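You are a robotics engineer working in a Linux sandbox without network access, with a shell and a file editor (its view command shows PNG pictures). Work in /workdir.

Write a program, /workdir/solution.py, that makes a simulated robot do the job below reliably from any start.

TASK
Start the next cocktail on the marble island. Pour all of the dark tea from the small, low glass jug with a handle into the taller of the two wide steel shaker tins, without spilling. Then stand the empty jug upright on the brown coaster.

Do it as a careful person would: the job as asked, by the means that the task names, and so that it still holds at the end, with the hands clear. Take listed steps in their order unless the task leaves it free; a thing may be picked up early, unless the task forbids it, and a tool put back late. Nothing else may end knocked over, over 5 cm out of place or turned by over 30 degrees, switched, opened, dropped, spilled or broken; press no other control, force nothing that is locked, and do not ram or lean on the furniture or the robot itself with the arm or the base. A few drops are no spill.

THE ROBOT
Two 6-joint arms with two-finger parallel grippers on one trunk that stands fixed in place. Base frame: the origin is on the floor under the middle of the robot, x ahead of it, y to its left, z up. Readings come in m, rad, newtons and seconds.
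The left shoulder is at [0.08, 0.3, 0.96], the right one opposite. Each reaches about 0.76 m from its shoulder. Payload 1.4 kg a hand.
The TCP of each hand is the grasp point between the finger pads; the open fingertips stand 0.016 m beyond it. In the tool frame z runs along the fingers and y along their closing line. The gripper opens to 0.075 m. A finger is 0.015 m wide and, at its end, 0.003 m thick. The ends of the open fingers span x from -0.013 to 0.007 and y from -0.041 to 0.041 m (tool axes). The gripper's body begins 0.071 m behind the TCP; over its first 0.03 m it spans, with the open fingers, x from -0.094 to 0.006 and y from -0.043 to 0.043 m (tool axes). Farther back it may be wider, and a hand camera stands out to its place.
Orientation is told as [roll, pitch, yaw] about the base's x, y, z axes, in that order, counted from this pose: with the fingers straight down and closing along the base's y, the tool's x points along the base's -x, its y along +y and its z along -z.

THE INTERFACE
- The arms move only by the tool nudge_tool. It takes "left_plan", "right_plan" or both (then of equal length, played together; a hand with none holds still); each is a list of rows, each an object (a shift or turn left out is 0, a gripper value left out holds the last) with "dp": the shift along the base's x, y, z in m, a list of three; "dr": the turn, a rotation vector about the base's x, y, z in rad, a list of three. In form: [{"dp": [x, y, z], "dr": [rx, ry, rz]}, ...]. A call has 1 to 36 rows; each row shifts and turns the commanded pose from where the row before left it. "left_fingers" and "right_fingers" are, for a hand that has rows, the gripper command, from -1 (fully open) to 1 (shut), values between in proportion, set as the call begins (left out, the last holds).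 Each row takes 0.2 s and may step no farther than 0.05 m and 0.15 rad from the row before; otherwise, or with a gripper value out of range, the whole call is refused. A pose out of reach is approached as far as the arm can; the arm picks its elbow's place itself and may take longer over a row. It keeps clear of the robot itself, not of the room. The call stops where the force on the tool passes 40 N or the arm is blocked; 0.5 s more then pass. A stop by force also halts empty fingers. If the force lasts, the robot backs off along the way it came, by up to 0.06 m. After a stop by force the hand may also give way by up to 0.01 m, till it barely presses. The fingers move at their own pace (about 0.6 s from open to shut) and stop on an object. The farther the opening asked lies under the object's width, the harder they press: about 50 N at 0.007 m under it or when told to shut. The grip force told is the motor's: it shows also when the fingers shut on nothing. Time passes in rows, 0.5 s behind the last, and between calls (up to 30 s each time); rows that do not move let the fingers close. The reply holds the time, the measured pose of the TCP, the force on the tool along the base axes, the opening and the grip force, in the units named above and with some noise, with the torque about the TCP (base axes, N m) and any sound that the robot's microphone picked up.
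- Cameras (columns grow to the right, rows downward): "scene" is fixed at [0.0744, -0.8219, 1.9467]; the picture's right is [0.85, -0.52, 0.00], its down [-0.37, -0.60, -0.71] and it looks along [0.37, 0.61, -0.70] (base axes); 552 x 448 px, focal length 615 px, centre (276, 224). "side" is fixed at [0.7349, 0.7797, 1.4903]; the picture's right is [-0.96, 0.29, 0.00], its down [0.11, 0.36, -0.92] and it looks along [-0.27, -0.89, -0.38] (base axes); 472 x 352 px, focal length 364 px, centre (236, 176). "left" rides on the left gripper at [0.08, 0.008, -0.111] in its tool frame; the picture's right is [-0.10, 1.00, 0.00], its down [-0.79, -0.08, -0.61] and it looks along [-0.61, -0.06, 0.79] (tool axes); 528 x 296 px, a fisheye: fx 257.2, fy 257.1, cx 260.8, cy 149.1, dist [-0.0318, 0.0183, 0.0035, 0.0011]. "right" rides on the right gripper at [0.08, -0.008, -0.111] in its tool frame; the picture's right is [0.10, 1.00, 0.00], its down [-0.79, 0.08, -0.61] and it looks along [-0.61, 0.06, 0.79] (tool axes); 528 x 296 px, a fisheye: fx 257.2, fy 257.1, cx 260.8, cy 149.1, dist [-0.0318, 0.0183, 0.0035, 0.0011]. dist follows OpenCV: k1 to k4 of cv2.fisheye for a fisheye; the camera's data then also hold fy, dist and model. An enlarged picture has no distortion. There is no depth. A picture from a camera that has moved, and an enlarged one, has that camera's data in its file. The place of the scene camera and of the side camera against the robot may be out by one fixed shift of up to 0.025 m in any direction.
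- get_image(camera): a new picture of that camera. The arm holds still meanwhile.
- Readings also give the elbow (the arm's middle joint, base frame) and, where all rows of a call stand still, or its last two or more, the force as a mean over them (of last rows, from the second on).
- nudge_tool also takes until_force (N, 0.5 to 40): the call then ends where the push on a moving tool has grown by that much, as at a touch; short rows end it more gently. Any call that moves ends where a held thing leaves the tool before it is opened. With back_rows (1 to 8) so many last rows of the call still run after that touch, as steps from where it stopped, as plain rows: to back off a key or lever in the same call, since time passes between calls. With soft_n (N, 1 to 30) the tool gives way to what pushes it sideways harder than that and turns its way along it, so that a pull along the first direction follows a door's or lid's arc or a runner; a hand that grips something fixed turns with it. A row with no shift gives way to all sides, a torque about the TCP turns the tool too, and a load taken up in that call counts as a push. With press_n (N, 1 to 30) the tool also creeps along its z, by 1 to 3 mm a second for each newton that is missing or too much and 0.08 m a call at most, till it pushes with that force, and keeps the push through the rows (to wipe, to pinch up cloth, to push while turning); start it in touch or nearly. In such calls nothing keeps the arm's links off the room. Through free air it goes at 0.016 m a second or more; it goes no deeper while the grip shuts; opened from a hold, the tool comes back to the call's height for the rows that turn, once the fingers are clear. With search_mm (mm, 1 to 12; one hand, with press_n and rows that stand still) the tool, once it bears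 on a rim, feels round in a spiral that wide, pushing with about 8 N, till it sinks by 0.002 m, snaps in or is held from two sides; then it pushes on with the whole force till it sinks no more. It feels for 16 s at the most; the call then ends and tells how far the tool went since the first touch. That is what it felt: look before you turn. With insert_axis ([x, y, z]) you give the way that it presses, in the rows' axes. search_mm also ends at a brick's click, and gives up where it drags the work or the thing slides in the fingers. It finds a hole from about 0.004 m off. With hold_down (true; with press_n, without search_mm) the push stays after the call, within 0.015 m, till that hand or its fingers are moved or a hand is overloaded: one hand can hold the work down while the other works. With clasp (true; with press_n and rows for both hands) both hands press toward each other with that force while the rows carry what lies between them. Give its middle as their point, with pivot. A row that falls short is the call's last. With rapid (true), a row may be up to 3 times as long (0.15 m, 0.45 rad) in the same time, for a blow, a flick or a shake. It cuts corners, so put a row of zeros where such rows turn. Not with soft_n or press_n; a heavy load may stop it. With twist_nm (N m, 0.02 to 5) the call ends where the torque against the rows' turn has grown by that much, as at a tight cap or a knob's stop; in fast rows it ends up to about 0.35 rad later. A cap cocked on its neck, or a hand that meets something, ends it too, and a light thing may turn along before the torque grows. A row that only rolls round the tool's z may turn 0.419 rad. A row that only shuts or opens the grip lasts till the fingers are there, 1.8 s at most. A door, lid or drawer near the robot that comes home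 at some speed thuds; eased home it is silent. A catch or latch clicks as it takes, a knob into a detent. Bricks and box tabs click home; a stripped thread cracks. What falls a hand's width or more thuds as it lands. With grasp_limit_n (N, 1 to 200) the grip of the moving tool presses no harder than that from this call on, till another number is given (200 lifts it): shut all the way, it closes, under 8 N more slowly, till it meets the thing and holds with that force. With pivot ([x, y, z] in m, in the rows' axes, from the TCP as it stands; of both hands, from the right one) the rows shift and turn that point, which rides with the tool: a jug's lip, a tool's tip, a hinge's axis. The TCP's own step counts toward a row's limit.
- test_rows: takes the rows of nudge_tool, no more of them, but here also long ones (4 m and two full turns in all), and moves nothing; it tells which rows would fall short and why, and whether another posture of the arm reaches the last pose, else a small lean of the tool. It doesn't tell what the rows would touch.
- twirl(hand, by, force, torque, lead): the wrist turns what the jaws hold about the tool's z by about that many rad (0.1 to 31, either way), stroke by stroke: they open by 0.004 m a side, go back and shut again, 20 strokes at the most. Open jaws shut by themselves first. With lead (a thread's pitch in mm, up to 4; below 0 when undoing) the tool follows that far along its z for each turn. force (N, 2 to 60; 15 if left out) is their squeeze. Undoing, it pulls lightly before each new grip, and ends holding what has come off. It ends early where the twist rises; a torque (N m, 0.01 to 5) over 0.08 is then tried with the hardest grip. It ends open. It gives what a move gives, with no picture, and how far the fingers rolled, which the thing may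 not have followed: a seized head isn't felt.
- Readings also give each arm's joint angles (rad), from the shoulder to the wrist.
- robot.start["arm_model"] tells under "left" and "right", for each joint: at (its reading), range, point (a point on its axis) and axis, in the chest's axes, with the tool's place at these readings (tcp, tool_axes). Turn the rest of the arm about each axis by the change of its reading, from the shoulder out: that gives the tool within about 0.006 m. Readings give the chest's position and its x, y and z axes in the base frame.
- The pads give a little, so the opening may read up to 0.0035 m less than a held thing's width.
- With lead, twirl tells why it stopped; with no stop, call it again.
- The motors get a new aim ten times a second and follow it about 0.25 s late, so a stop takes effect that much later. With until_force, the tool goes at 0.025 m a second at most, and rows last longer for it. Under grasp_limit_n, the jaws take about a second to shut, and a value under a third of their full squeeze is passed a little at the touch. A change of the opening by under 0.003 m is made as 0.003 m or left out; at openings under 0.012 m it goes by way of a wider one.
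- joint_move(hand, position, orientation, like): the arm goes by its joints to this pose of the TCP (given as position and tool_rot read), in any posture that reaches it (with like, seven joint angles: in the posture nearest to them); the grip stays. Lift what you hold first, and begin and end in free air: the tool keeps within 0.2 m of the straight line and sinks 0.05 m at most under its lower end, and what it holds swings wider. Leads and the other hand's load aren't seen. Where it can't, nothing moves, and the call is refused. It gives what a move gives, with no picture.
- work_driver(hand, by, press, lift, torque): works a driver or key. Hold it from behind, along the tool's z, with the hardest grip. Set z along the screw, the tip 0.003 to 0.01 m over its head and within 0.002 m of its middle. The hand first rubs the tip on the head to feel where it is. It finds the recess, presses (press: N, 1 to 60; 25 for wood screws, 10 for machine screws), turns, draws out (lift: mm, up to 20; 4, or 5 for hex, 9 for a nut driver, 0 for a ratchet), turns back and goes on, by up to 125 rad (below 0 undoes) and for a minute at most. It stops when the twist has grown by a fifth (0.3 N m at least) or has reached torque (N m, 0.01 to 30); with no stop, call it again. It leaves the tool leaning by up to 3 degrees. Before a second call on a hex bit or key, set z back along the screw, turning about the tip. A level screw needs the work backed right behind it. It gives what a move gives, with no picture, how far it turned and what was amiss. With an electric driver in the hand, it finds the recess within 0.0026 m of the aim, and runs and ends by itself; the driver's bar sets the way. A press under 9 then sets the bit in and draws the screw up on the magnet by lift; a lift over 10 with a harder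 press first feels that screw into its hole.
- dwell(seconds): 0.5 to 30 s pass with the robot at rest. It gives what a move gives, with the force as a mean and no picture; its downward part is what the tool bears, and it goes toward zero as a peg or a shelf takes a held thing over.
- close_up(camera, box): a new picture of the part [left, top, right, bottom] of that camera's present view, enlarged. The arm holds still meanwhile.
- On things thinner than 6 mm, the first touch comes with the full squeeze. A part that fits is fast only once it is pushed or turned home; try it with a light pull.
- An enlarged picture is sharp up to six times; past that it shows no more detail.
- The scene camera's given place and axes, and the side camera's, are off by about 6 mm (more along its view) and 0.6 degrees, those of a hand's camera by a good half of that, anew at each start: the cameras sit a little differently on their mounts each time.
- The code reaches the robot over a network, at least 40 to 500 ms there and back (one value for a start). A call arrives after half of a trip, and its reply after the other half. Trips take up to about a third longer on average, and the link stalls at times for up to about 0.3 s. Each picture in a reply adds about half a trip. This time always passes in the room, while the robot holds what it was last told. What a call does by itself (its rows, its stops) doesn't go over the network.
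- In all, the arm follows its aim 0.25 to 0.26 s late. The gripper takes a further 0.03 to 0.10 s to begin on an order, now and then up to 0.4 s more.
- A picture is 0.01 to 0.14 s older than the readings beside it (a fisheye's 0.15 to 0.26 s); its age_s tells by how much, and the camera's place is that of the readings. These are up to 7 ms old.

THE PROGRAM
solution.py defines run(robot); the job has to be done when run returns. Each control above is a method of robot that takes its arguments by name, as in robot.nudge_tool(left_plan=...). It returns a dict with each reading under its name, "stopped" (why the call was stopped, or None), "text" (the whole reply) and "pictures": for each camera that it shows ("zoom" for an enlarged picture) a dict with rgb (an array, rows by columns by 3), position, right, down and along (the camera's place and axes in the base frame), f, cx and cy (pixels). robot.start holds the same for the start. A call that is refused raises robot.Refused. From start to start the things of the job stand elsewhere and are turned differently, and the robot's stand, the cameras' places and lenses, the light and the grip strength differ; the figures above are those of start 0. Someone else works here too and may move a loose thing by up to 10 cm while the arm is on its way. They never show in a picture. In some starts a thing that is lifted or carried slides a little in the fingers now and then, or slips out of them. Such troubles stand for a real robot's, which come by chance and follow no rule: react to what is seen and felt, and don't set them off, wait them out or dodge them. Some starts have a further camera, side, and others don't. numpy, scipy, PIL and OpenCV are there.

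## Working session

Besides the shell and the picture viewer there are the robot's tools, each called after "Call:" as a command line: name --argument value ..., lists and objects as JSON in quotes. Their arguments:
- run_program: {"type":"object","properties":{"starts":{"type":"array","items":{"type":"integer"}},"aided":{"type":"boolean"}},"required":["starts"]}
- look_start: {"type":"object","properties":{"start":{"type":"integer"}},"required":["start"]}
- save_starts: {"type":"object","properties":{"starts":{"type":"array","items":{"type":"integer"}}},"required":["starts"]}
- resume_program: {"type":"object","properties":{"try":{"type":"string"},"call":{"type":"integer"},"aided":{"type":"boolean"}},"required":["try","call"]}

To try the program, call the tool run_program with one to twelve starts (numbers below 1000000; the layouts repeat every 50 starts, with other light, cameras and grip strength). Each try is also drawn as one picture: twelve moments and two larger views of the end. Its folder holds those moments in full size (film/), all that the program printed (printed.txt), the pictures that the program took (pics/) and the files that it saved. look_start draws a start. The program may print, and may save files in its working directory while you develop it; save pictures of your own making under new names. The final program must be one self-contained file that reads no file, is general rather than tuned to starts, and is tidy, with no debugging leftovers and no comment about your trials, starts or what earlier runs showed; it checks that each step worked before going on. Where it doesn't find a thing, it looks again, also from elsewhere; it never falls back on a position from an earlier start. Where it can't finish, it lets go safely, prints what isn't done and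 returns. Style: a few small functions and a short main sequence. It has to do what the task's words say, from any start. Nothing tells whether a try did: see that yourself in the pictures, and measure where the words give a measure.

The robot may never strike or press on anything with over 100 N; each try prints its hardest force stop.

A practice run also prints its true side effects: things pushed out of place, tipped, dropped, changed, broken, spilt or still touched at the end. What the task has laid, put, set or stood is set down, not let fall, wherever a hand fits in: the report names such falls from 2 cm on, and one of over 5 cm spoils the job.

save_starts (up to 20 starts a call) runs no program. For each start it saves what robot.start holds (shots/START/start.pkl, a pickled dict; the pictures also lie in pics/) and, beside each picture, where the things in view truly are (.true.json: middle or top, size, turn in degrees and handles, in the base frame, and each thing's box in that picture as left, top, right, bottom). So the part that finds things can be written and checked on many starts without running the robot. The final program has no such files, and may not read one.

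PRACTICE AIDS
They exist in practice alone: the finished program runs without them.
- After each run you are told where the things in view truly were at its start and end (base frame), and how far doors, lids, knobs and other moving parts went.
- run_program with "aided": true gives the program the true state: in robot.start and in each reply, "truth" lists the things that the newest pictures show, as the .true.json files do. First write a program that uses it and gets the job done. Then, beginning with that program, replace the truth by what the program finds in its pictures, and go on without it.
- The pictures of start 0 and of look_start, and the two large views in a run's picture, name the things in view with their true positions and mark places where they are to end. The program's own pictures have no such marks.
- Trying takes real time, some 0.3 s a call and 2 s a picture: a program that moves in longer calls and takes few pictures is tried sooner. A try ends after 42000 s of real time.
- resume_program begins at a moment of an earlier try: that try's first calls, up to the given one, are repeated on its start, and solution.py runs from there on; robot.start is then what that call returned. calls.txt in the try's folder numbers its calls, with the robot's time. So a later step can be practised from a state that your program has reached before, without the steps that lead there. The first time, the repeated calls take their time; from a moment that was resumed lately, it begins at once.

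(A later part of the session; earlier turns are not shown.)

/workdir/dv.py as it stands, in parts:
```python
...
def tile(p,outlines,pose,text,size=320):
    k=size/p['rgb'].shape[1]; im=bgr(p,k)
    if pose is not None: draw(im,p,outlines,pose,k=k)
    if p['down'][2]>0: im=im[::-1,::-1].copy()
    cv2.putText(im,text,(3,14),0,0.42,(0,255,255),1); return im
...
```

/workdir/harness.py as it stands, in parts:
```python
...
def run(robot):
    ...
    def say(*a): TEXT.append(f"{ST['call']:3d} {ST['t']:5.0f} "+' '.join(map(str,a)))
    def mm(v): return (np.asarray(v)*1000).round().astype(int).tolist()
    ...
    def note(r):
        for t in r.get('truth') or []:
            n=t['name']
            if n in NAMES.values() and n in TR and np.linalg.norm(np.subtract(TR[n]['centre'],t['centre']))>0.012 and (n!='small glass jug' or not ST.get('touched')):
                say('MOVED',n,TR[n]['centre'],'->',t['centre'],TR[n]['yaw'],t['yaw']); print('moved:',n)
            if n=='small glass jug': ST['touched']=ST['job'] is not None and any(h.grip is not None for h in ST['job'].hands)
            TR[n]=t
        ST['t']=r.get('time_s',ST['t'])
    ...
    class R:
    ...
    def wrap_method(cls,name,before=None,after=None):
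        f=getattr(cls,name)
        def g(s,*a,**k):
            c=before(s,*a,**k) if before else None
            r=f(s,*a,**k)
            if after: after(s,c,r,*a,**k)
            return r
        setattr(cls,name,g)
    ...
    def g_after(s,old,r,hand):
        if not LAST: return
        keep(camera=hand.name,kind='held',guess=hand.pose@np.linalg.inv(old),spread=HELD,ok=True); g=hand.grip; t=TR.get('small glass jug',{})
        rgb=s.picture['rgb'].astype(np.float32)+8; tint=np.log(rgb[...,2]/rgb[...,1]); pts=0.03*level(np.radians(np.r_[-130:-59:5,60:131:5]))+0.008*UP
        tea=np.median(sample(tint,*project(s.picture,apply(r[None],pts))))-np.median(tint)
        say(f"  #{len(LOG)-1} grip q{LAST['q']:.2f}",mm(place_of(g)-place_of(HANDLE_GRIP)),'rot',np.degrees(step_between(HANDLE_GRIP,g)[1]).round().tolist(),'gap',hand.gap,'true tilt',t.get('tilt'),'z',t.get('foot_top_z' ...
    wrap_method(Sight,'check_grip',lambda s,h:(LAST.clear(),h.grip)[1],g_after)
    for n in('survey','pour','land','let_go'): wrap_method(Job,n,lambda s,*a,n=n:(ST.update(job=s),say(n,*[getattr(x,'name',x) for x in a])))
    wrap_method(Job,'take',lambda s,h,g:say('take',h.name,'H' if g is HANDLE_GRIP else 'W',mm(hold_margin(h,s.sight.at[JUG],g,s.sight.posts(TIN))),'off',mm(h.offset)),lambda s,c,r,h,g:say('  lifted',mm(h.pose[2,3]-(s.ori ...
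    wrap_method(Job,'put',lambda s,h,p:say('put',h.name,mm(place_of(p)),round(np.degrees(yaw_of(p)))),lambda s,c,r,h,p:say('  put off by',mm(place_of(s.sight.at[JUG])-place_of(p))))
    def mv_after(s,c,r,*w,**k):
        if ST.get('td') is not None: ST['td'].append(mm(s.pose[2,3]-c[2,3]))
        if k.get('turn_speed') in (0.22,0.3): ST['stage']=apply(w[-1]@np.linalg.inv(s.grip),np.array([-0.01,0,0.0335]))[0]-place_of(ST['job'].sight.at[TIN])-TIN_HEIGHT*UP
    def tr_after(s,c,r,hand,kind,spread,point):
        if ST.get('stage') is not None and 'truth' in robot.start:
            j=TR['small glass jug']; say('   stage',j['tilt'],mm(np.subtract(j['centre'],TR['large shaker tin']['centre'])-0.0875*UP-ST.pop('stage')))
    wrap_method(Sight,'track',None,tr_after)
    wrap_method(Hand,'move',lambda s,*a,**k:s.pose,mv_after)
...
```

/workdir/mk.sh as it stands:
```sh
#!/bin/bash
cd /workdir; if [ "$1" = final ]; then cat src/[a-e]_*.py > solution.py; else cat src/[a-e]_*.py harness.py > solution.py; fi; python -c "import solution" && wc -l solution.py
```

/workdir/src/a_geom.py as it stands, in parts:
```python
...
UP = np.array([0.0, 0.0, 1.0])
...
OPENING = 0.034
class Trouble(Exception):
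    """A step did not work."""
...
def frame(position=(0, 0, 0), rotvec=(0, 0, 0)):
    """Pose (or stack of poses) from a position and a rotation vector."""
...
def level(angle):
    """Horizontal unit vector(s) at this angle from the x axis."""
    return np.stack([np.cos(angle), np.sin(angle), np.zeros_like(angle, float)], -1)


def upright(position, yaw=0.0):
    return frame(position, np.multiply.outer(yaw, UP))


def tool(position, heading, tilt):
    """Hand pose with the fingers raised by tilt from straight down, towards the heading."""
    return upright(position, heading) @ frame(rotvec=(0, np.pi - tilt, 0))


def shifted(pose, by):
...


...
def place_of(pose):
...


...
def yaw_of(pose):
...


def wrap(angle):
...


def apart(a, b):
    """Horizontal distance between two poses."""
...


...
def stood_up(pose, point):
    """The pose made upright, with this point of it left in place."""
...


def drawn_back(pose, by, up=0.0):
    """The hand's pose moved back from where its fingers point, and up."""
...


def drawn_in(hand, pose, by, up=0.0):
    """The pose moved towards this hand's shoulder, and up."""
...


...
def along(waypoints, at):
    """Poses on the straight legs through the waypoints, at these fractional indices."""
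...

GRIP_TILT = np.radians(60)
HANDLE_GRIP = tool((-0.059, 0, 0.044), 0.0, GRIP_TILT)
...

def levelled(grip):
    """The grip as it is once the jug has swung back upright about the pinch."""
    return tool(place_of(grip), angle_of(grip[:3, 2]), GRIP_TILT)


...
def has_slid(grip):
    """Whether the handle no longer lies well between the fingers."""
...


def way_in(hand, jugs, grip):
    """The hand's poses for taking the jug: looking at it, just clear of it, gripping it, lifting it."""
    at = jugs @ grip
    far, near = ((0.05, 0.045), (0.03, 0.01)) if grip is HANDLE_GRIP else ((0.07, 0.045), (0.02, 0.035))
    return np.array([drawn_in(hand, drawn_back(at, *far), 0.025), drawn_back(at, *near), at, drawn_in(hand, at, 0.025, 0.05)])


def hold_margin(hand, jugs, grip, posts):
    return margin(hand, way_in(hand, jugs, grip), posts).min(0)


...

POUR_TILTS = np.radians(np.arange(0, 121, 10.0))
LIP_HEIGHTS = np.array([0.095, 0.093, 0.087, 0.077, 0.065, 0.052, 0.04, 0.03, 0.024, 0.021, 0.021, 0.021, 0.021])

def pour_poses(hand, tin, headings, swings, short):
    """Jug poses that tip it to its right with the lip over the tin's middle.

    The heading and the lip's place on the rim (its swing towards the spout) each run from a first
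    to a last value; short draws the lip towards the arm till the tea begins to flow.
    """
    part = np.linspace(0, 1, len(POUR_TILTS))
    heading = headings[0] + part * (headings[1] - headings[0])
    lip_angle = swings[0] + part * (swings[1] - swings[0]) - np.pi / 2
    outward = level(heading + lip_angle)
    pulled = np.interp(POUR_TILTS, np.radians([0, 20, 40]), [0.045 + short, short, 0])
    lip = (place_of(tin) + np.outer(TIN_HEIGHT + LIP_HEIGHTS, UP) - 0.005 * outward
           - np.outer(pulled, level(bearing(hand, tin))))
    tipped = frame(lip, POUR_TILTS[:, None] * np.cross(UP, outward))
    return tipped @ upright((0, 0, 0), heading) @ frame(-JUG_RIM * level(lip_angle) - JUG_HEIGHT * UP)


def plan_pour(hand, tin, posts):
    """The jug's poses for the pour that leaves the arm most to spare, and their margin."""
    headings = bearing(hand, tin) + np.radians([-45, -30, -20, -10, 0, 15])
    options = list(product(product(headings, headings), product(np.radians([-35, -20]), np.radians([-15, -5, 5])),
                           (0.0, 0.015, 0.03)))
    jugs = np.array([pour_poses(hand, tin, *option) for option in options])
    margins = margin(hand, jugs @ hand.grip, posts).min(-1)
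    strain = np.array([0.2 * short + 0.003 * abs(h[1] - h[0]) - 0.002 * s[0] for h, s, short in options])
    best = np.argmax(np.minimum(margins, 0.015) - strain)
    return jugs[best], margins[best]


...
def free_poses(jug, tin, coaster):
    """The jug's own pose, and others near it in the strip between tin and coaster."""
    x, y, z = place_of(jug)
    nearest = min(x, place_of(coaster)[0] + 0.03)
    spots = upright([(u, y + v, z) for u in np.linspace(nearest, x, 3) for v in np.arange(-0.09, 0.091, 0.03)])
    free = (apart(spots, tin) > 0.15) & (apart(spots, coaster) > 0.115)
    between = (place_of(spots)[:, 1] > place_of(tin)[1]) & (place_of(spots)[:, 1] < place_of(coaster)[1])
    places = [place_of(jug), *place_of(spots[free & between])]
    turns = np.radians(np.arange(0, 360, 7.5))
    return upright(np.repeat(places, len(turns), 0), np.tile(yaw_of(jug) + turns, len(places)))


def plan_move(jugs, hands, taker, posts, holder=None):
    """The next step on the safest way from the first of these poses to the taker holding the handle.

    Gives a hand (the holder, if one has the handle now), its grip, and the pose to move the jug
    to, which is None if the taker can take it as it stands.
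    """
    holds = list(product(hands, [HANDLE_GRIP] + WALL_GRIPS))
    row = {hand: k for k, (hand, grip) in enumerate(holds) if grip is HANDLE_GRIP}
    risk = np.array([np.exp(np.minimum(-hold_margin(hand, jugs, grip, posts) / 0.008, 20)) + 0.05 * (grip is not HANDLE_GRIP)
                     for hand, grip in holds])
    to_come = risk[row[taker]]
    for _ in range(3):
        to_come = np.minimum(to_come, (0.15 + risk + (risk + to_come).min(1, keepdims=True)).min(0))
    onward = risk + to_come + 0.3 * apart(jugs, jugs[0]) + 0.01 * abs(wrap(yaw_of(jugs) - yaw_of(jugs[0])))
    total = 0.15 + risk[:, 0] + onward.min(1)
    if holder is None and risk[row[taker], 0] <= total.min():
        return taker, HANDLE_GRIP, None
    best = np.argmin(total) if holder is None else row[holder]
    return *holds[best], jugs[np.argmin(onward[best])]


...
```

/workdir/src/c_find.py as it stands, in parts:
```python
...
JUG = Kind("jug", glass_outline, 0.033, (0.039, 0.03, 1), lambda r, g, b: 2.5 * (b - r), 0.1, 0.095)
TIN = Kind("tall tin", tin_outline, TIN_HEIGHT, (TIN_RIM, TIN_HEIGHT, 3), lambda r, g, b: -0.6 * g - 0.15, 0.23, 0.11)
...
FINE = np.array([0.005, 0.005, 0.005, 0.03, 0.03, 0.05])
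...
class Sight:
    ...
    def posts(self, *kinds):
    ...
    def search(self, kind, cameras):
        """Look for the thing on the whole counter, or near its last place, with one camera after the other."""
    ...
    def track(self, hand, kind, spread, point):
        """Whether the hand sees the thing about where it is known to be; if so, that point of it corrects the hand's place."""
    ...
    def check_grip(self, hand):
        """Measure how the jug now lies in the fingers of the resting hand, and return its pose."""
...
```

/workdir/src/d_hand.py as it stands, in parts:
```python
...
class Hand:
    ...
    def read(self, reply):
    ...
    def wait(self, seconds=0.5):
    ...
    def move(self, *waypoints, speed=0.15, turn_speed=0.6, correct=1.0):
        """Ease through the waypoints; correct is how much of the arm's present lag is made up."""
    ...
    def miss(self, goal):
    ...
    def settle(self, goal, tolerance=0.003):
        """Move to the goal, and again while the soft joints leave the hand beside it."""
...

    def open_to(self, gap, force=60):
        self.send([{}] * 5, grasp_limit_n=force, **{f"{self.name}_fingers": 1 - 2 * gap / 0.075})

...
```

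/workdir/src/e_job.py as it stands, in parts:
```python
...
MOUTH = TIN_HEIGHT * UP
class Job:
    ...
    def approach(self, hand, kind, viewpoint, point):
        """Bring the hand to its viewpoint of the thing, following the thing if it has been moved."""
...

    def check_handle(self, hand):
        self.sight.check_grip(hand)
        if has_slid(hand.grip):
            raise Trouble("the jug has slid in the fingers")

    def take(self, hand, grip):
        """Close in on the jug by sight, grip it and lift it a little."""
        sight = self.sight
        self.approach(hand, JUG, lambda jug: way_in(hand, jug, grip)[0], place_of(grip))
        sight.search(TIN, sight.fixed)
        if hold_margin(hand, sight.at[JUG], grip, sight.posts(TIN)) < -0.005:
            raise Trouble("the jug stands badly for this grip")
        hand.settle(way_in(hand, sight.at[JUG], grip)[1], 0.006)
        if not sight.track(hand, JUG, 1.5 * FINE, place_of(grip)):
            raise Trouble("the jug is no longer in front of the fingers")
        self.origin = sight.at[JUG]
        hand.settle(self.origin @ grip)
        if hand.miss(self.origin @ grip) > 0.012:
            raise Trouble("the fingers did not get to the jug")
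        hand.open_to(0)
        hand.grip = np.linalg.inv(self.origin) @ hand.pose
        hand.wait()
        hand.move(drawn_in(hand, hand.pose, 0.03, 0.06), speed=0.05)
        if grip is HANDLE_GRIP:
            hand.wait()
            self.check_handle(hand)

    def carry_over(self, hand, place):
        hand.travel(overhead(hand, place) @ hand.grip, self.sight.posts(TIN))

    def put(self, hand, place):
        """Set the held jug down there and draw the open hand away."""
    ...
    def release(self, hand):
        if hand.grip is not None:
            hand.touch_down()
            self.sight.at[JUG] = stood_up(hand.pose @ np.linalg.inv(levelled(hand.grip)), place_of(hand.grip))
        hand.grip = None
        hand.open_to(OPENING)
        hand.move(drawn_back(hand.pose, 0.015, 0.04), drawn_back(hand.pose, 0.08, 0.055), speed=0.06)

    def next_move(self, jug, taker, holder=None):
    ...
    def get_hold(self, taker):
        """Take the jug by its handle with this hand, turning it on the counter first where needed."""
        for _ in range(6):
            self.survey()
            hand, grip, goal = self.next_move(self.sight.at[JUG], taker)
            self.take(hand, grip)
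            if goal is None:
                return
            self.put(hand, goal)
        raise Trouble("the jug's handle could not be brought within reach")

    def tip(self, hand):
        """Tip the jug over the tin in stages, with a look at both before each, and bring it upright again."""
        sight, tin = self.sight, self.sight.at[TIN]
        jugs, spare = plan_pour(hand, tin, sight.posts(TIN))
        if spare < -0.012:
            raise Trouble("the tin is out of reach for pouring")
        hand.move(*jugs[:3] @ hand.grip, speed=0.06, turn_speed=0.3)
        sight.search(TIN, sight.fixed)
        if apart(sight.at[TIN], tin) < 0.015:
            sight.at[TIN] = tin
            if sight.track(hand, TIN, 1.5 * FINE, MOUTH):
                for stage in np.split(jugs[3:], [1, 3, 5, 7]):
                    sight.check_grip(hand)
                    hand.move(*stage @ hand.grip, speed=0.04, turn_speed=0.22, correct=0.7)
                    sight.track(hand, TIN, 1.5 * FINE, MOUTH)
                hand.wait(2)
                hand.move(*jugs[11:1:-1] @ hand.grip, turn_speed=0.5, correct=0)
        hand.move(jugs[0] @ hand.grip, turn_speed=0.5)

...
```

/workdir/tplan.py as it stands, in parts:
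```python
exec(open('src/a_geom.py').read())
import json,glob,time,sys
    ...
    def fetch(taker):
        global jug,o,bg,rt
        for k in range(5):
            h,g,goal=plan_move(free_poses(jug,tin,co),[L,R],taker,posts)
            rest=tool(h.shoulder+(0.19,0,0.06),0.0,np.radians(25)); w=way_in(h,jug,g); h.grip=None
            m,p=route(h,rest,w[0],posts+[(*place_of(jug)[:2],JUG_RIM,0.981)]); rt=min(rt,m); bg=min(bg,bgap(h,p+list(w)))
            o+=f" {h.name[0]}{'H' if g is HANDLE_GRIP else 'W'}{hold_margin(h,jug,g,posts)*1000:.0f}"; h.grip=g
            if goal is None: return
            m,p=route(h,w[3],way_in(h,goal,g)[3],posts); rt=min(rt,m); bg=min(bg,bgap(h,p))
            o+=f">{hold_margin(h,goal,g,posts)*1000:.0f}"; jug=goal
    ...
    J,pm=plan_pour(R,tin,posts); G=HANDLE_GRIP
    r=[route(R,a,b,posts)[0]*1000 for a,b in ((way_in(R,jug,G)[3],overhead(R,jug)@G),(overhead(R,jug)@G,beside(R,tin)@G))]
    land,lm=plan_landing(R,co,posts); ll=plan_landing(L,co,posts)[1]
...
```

```bash
cd /workdir
python - <<'E'
def sub(f,a,b):
    s=open(f).read(); assert s.count(a)==1,(f,a,s.count(a)); open(f,'w').write(s.replace(a,b))
f='src/a_geom.py'
s=open(f).read(); a=s.index('GRIP_TILT = '); b=s.index('def levelled')
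s=s[:a]+'''GRIP_TILT = np.radians(52)
HANDLE_GRIP = tool((-0.059, 0, 0.029), 0.0, GRIP_TILT)
WALL_GRIPS = [upright((0, 0, 0), angle) @ frame((0.043, 0.005 * side, 0.061), (0, 0.12, 0))
              @ tool((0, 0, 0), side * np.pi / 2, np.radians(60))
              for angle in np.radians(np.r_[-135:-34:10, 35:136:10]) for side in (1, -1)]


'''+s[b:]
a=s.index('def way_in'); b=s.index('def hold_margin')
s=s[:a]+'''def way_in(hand, jugs, grip):
    """The hand's poses for taking the jug: looking at it, just clear of it, and gripping it."""
    at = jugs @ grip
    far, near = ((0.05, 0.05), (0.03, 0.012)) if grip is HANDLE_GRIP else ((0.075, 0.045), (0.02, 0.035))
    return np.array([drawn_in(hand, drawn_back(at, *far), 0.025), drawn_back(at, *near), at])


'''+s[b:]
open(f,'w').write(s)
sub(f,'''    to_come = risk[row[taker]]
    for _ in range(3):
        to_come = np.minimum(to_come, (0.15 + risk + (risk + to_come).min(1, keepdims=True)).min(0))
    onward = risk + to_come + 0.3 * apart(jugs, jugs[0]) + 0.01 * abs(wrap(yaw_of(jugs) - yaw_of(jugs[0])))
''','''    to_come = risk[row[taker]]
    for _ in range(4):
        roughly = sum(np.roll(to_come.reshape(-1, len(TURNS)), by, 1) for by in range(-2, 3)).ravel() / 5
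        to_come = np.minimum(to_come, (0.15 + risk + (risk + roughly).min(1, keepdims=True)).min(0))
    onward = risk + roughly + 0.3 * apart(jugs, jugs[0]) + 0.005 * abs(wrap(yaw_of(jugs) - yaw_of(jugs[0])))
''')
sub(f,'''    turns = np.radians(np.arange(0, 360, 7.5))
    return upright(np.repeat(places, len(turns), 0), np.tile(yaw_of(jug) + turns, len(places)))
''','''    return upright(np.repeat(places, len(TURNS), 0), np.tile(yaw_of(jug) + TURNS, len(places)))
''')
sub(f,'''POUR_TILTS = np''','''TURNS = np.radians(np.arange(0, 360, 7.5))
POUR_TILTS = np''')
sub(f,"LIP_HEIGHTS = np.array([0.095, 0.093, 0.087, 0.077, 0.065, 0.052, 0.04, 0.03, 0.024, 0.021, 0.021, 0.021, 0.021])",
"""LIP_HEIGHTS = np.array([0.095, 0.093, 0.087, 0.078, 0.068, 0.057, 0.046, 0.035, 0.026, 0.021, 0.02, 0.02, 0.02])
LIP_LEADS = np.array([0.0, 0.005, 0.009, 0.011, 0.011, 0.01, 0.008, 0.004, 0.0, 0.0, 0.0, 0.0, 0.0])""")
sub(f,"- 0.005 * outward","+ LIP_LEADS[:, None] * outward")
sub(f,"""    to a last value; short draws the lip towards the arm till the tea begins to flow.
""","""    to a last value; short draws the lip towards the arm till the tea begins to flow. At first the
    lip leads the middle, so that drops which run down the jug's side fall into the tin too.
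""")
sub(f,"np.radians([-35, -20]), np.radians([-15, -5, 5])","np.radians([-50, -35, -20]), np.radians([-20, -10, 0])")

f='src/e_job.py'
s=open(f).read(); a=s.index('    def check_handle'); b=s.index('    def carry_over')
s=s[:a]+'''    def grasp(self, hand, grip):
        """Close in on the jug by sight and shut the fingers on it gently."""
        sight = self.sight
        self.approach(hand, JUG, lambda jug: way_in(hand, jug, grip)[0], place_of(grip))
        sight.search(TIN, sight.fixed)
        if hold_margin(hand, sight.at[JUG], grip, sight.posts(TIN)) < -0.005:
            raise Trouble("the jug stands badly for this grip")
        hand.settle(way_in(hand, sight.at[JUG], grip)[1], 0.006)
        if not sight.track(hand, JUG, 1.5 * FINE, place_of(grip)):
            raise Trouble("the jug is no longer in front of the fingers")
        self.origin = sight.at[JUG]
        hand.settle(self.origin @ grip)
        if hand.miss(self.origin @ grip) > 0.012:
            raise Trouble("the fingers did not get to the jug")
        hand.open_to(0, force=4)
        if hand.gap < 0.002:
            raise Trouble("the fingers shut on nothing")

    def slide(self, hand, grip, place):
        """Pinch the jug's wall and slide it on the counter, so that it stays level."""
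        self.grasp(hand, grip)
        hand.open_to(0, force=20)
        pinch = np.linalg.inv(self.origin) @ shifted(hand.pose, -0.006 * UP)
        hand.move(*along([self.origin, place], np.linspace(0, 1, 12)) @ pinch, speed=0.04, turn_speed=0.3, correct=0)
        self.sight.at[JUG] = stood_up(hand.pose @ np.linalg.inv(pinch), place_of(pinch))
        self.release(hand)

    def pick_up(self, hand):
        """Grip the jug's handle and lift it a little."""
        self.grasp(hand, HANDLE_GRIP)
        hand.open_to(0)
        hand.grip = np.linalg.inv(self.origin) @ hand.pose
        hand.move(drawn_in(hand, hand.pose, 0.03, 0.06), speed=0.05)
        hand.wait()
        self.sight.check_grip(hand)
        if has_slid(hand.grip):
            self.release(hand)
            raise Trouble("the jug slid in the fingers as it was lifted")

'''+s[b:]
open(f,'w').write(s)
sub(f,'''            self.take(hand, grip)
            if goal is None:
                return
            self.put(hand, goal)
''','''            if grip is not HANDLE_GRIP:
                self.slide(hand, grip, goal)
                continue
            self.pick_up(hand)
            if goal is None:
                return
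            self.put(hand, goal)
''')
sub(f,'''            self.check_handle(hand)
            self.tip(hand)
''','''            sight.check_grip(hand)
            if has_slid(hand.grip):
                raise Trouble("the jug has slid in the fingers")
            self.tip(hand)
''')
sub(f,'''        hand.grip = None
        hand.open_to(OPENING)
''','''        hand.grip = None
        hand.open_to(0, force=3)
        hand.open_to(OPENING)
''')
sub(f,'''                for stage in np.split(jugs[3:], [1, 3, 5, 7]):
                    sight.check_grip(hand)
                    hand.move(*stage @ hand.grip, speed=0.04, turn_speed=0.22, correct=0.7)
                    sight.track(hand, TIN, 1.5 * FINE, MOUTH)
''','''                for stage in (jugs[2:4], jugs[4:8], jugs[8:10], jugs[10:]):
                    sight.check_grip(hand)
                    hand.move(*stage @ hand.grip, speed=0.04, turn_speed=0.22, correct=0.7)
                    sight.track(hand, TIN, 1.5 * FINE, MOUTH)
''')
sub('src/d_hand.py',"force=60","force=200")

f='harness.py'
s=open(f).read(); a=s.index("    wrap_method(Job,'take'"); b=s.index("    wrap_method(Job,'put'")
s=s[:a]+'''    wrap_method(Job,'grasp',lambda s,h,g:say('take',h.name,'H' if g is HANDLE_GRIP else 'W',mm(hold_margin(h,s.sight.at[JUG],g,s.sight.posts(TIN))),'off',mm(h.offset)),lambda s,c,r,h,g:say('  miss',mm(place_of(h.pose)-place_of(s.origin@g)),mm(h.gap)))
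    def sl_after(s,c,r,h,g,p):
        R().get_image(camera='scene'); j=TR['small glass jug']; say('  slid',c,'->',j.get('yaw'),'wanted',round(np.degrees(yaw_of(p))))
    wrap_method(Job,'slide',lambda s,h,g,p:TR.get('small glass jug',{}).get('yaw'),sl_after)
'''+s[b:]
s=s.replace("if k.get('turn_speed') in (0.22,0.3): ST['stage']=","if k.get('speed') in (0.04,0.06) and 'turn_speed' in k and s.grip is not None: ST['lag']=mm(place_of(s.pose)-place_of(w[-1])); ST['stage']=")
s=s.replace("-ST.pop('stage')))","-ST.pop('stage')),'lag',ST['lag'])")
s=s.replace("and (n!='small glass jug' or not ST.get('touched'))","and n!='small glass jug'")
open(f,'w').write(s)
E
sed -i 's/way_in(h,goal,g)\[3\]/way_in(h,goal,g)[1]/; s/route(h,w\[3\]/route(h,w[1]/; s/way_in(R,jug,G)\[3\]/way_in(R,jug,G)[0]/' tplan.py; ./mk.sh;  export OMP_NUM_THREADS=1 OPENBLAS_NUM_THREADS=1; (python tplan.py 0 > /tmp/p0.txt & python tplan.py 1 > /tmp/p1.txt; wait); paste -d'|' <(tr -s ' ' < /tmp/p0.txt | sed 's/ b [0-9]*//') <(cut -c9- /tmp/p1.txt | tr -s ' ') | sed 's/pour/p/g; s/land/l/g'
```

```text
1028 solution.py
 0 y 21 rH54 p 0 l 14 96 rt 19| rH54 p -1 l -10 111 >33 lH23 rt -8 b 224
 1 y 59 rH13 p 0 l 40 76 rt 19| rH13 p 0 l 20 91 rt -4 b 276
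 2 y 163 rW58>55 rW47>49 rH55 p 0 l 40 91 rt 7| rW35>28 rW24>40 rH46 p -15 l 20 106 rt -22 b 261
 3 y 43 rH31 p 0 l -9 79 >87 lH90 rt 19| rH31 p 0 l -33 93 >49 lH80 rt -4 b 259
 4 y 94 lW47>102 rH64 p -2 l -38 85 >59 lH81 rt 13| lW29>95 rH55 p -11 l -61 99 >34 lH79 rt -18 b 187
 5 y 90 lW25>48 rH66 p 0 l 13 76 rt 19| lW23>42 rH42 p 0 l -11 90 >32 lH85 rt -4 b 109
 6 y -18 lH102>36 rH57 p 0 l -21 101 >28 lH71 rt -1| lH77>30 rH20 p -24 l -44 112 >33 lH11 rt -30 b 228
 7 y -90 lW38>45 rH42 p 0 l -7 77 >63 lH94 rt 19| lW57>56 lH74>39 rH67 p 0 l -31 91 >37 lH79 rt -4 b 140
 8 y 90 lW64>47 rH56 p 0 l 74 60 rt 19| lW42>25 rH56 p 0 l 48 73 rt -4 b 41
 9 y 87 lW53>100 rH66 p 0 l -26 83 >73 lH75 rt 19| lW48>87 rH56 p -0 l -50 97 >48 lH75 rt -4 b 153
10 y -37 lH99>47 rH88 p -0 l 39 77 rt 19| lH75>41 rH85 p 0 l 19 92 rt -4 b 197
11 y -47 lH69>64 rH79 p 0 l 69 84 rt 19| lH46>53 rH68 p 0 l 44 99 rt -4 b 171
12 y 90 rW53>61 rH86 p 0 l 84 79 rt 20| rW30>52 rH72 p 0 l 59 94 rt -4 b 195
13 y -79 lW37>36 rH25 p 0 l 10 77 rt 19| lW19>46 lH76>39 rH74 p 0 l -15 91 >44 lH77 rt -4 b 156
14 y -20 rH56 p 0 l -1 97 >43 lH52 rt 19| rH31 p 0 l -25 111 >37 lH14 rt -4 b 238
15 y -4 rH47 p 0 l 41 83 rt 19| rH47 p 0 l 21 97 rt -4 b 289
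16 y 27 rH82 p 0 l -28 93 >33 lH62 rt 19| rH58 p -2 l -51 108 >26 lH26 rt -9 b 204
17 y -48 lH53>45 rH78 p 0 l 8 77 rt 19| lH29>34 rH86 p 0 l -17 91 >44 lH62 rt -4 b 186
18 y 90 lW47>43 rH54 p 0 l 51 77 rt 19| lW23>25 rH54 p 0 l 26 91 rt -4 b 120
19 y -19 rH22 p 0 l 22 70 rt 19| lH104>44 rH78 p -2 l 2 83 >45 lH82 rt -4 b 225
20 y 178 lW48>43 rH26 p 0 l -33 68 >40 lH75 rt 19| lW31>26 lW79>101 rH54 p 0 l -56 80 >44 lH76 rt -4 b 102
21 y 126 lW92>44 rH70 p 0 l 58 57 rt 19| lW80>48 rH67 p 0 l 33 71 rt -4 b 81
22 y 90 rW13>32 rW48>49 rH53 p 0 l -24 97 >30 lH55 rt 8| rW-9>19 rW27>30 rH35 p -14 l -47 112 >23 lH16 rt -21 b 185
23 y 115 lW46>40 rH24 p -1 l -82 96 >32 lH66 rt 13| lW34>38 lW37>40 rH39 p -9 l -104 110 >26 lH24 rt -16 b 148
24 y -79 lW26>29 rH29 p 0 l 20 95 rt 9| lW41>37 lH63>28 rH37 p -14 l 0 110 >25 lH45 rt -21 b 172
25 y 90 rW13>28 rW21>21 rH50 p 0 l 22 114 rt 19| rW-9>18 rW20>18 rW20>26 rH34 p 0 l 3 96 >26 rW11>17 lH17 rt -4 b 185
26 y -1 rH31 p 0 l 63 80 rt 19| lH44>45 rH55 p 0 l 38 94 rt -4 b 204
27 y 90 lW36>64 rH56 p 0 l 6 75 rt 19| lW58>45 rH46 p -1 l -19 89 >38 lH84 rt -4 b 134
28 y 4 rH57 p 0 l -15 71 >57 lH65 rt 19| rH32 p -1 l -39 83 >48 lH57 rt -4 b 251
29 y -17 rH42 p 0 l 88 98 rt 19| rH17 p 0 l 63 112 rt -4 b 239
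30 y 176 lW28>45 lW55>97 rH80 p 0 l 7 73 rt 19| lW47>46 lW51>38 rH51 p -5 l -17 86 >46 lH88 rt -12 b 107
31 y 49 rH85 p 0 l 19 80 rt 19| rH85 p -2 l -1 94 >52 lH72 rt -4 b 250
32 y -79 lH17>63 rH63 p 0 l -38 78 >62 lH71 rt 11| lW33>40 lH85>48 rH49 p -13 l -61 91 >37 lH70 rt -20 b 112
33 y -46 lH80>55 rH60 p -3 l -39 89 >45 lH72 rt -7| lH57>30 rH36 p -30 l -62 103 >36 lH30 rt -36 b 181
34 y 1 rH69 p 0 l 20 81 rt 19| rH44 p -0 l -4 96 >47 lH59 rt -4 b 204
35 y 3 rH54 p 0 l -6 75 >54 lH92 rt 19| rH29 p 0 l -30 89 >36 lH89 rt -4 b 252
36 y 178 lW22>38 rH38 p 0 l 8 72 rt 19| lW42>30 lW50>108 rH73 p -3 l -16 85 >52 lH72 rt -4 b 78
37 y 90 lW76>37 rH63 p 0 l 88 58 rt 34| lW62>48 rH68 p 0 l 62 72 rt -4 b 133
38 y-171 rW30>30 lH39>85 rH91 p 0 l 91 81 rt 19| rW42>35 rW41>30 rH61 p 0 l 66 96 rt -4 b 193
39 y 90 lW39>44 rH20 p 0 l 18 86 rt 19| lW39>42 lW74>64 rH49 p -2 l -1 100 >35 lH47 rt -9 b 144
```

```bash
cd /workdir; ls; wc -l src/*.py; cat mk.sh
```

```text
aided_main.py
bench.py
brief.py
collect_main.py
dev_head.py
dv.py
e1.py
e2.py
e3.py
feas.py
feas2.py
fit0.py
harness.py
kin.py
lay.py
mk.sh
mont.py
ov.py
pics
runs
shots
show.py
solution.py
src
src_v1
start0
survey_main.py
t1.py
t10.py
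t11.py
t12.py
t13.py
t14.py
t15.py
t16.py
t17.py
t18.py
t19.py
t2.py
t20.py
t21.py
t22.py
t23.py
t24.py
t3.py
t4.py
t5.py
t6.py
t7.py
t8.py
t9.py
tplan.py
v
  310 src/a_geom.py
  155 src/b_fit.py
  153 src/c_find.py
  105 src/d_hand.py
  221 src/e_job.py
  944 total
#!/bin/bash
cd /workdir; if [ "$1" = final ]; then cat src/[a-e]_*.py > solution.py; else cat src/[a-e]_*.py harness.py > solution.py; fi; python -c "import solution" && wc -l solution.py
```

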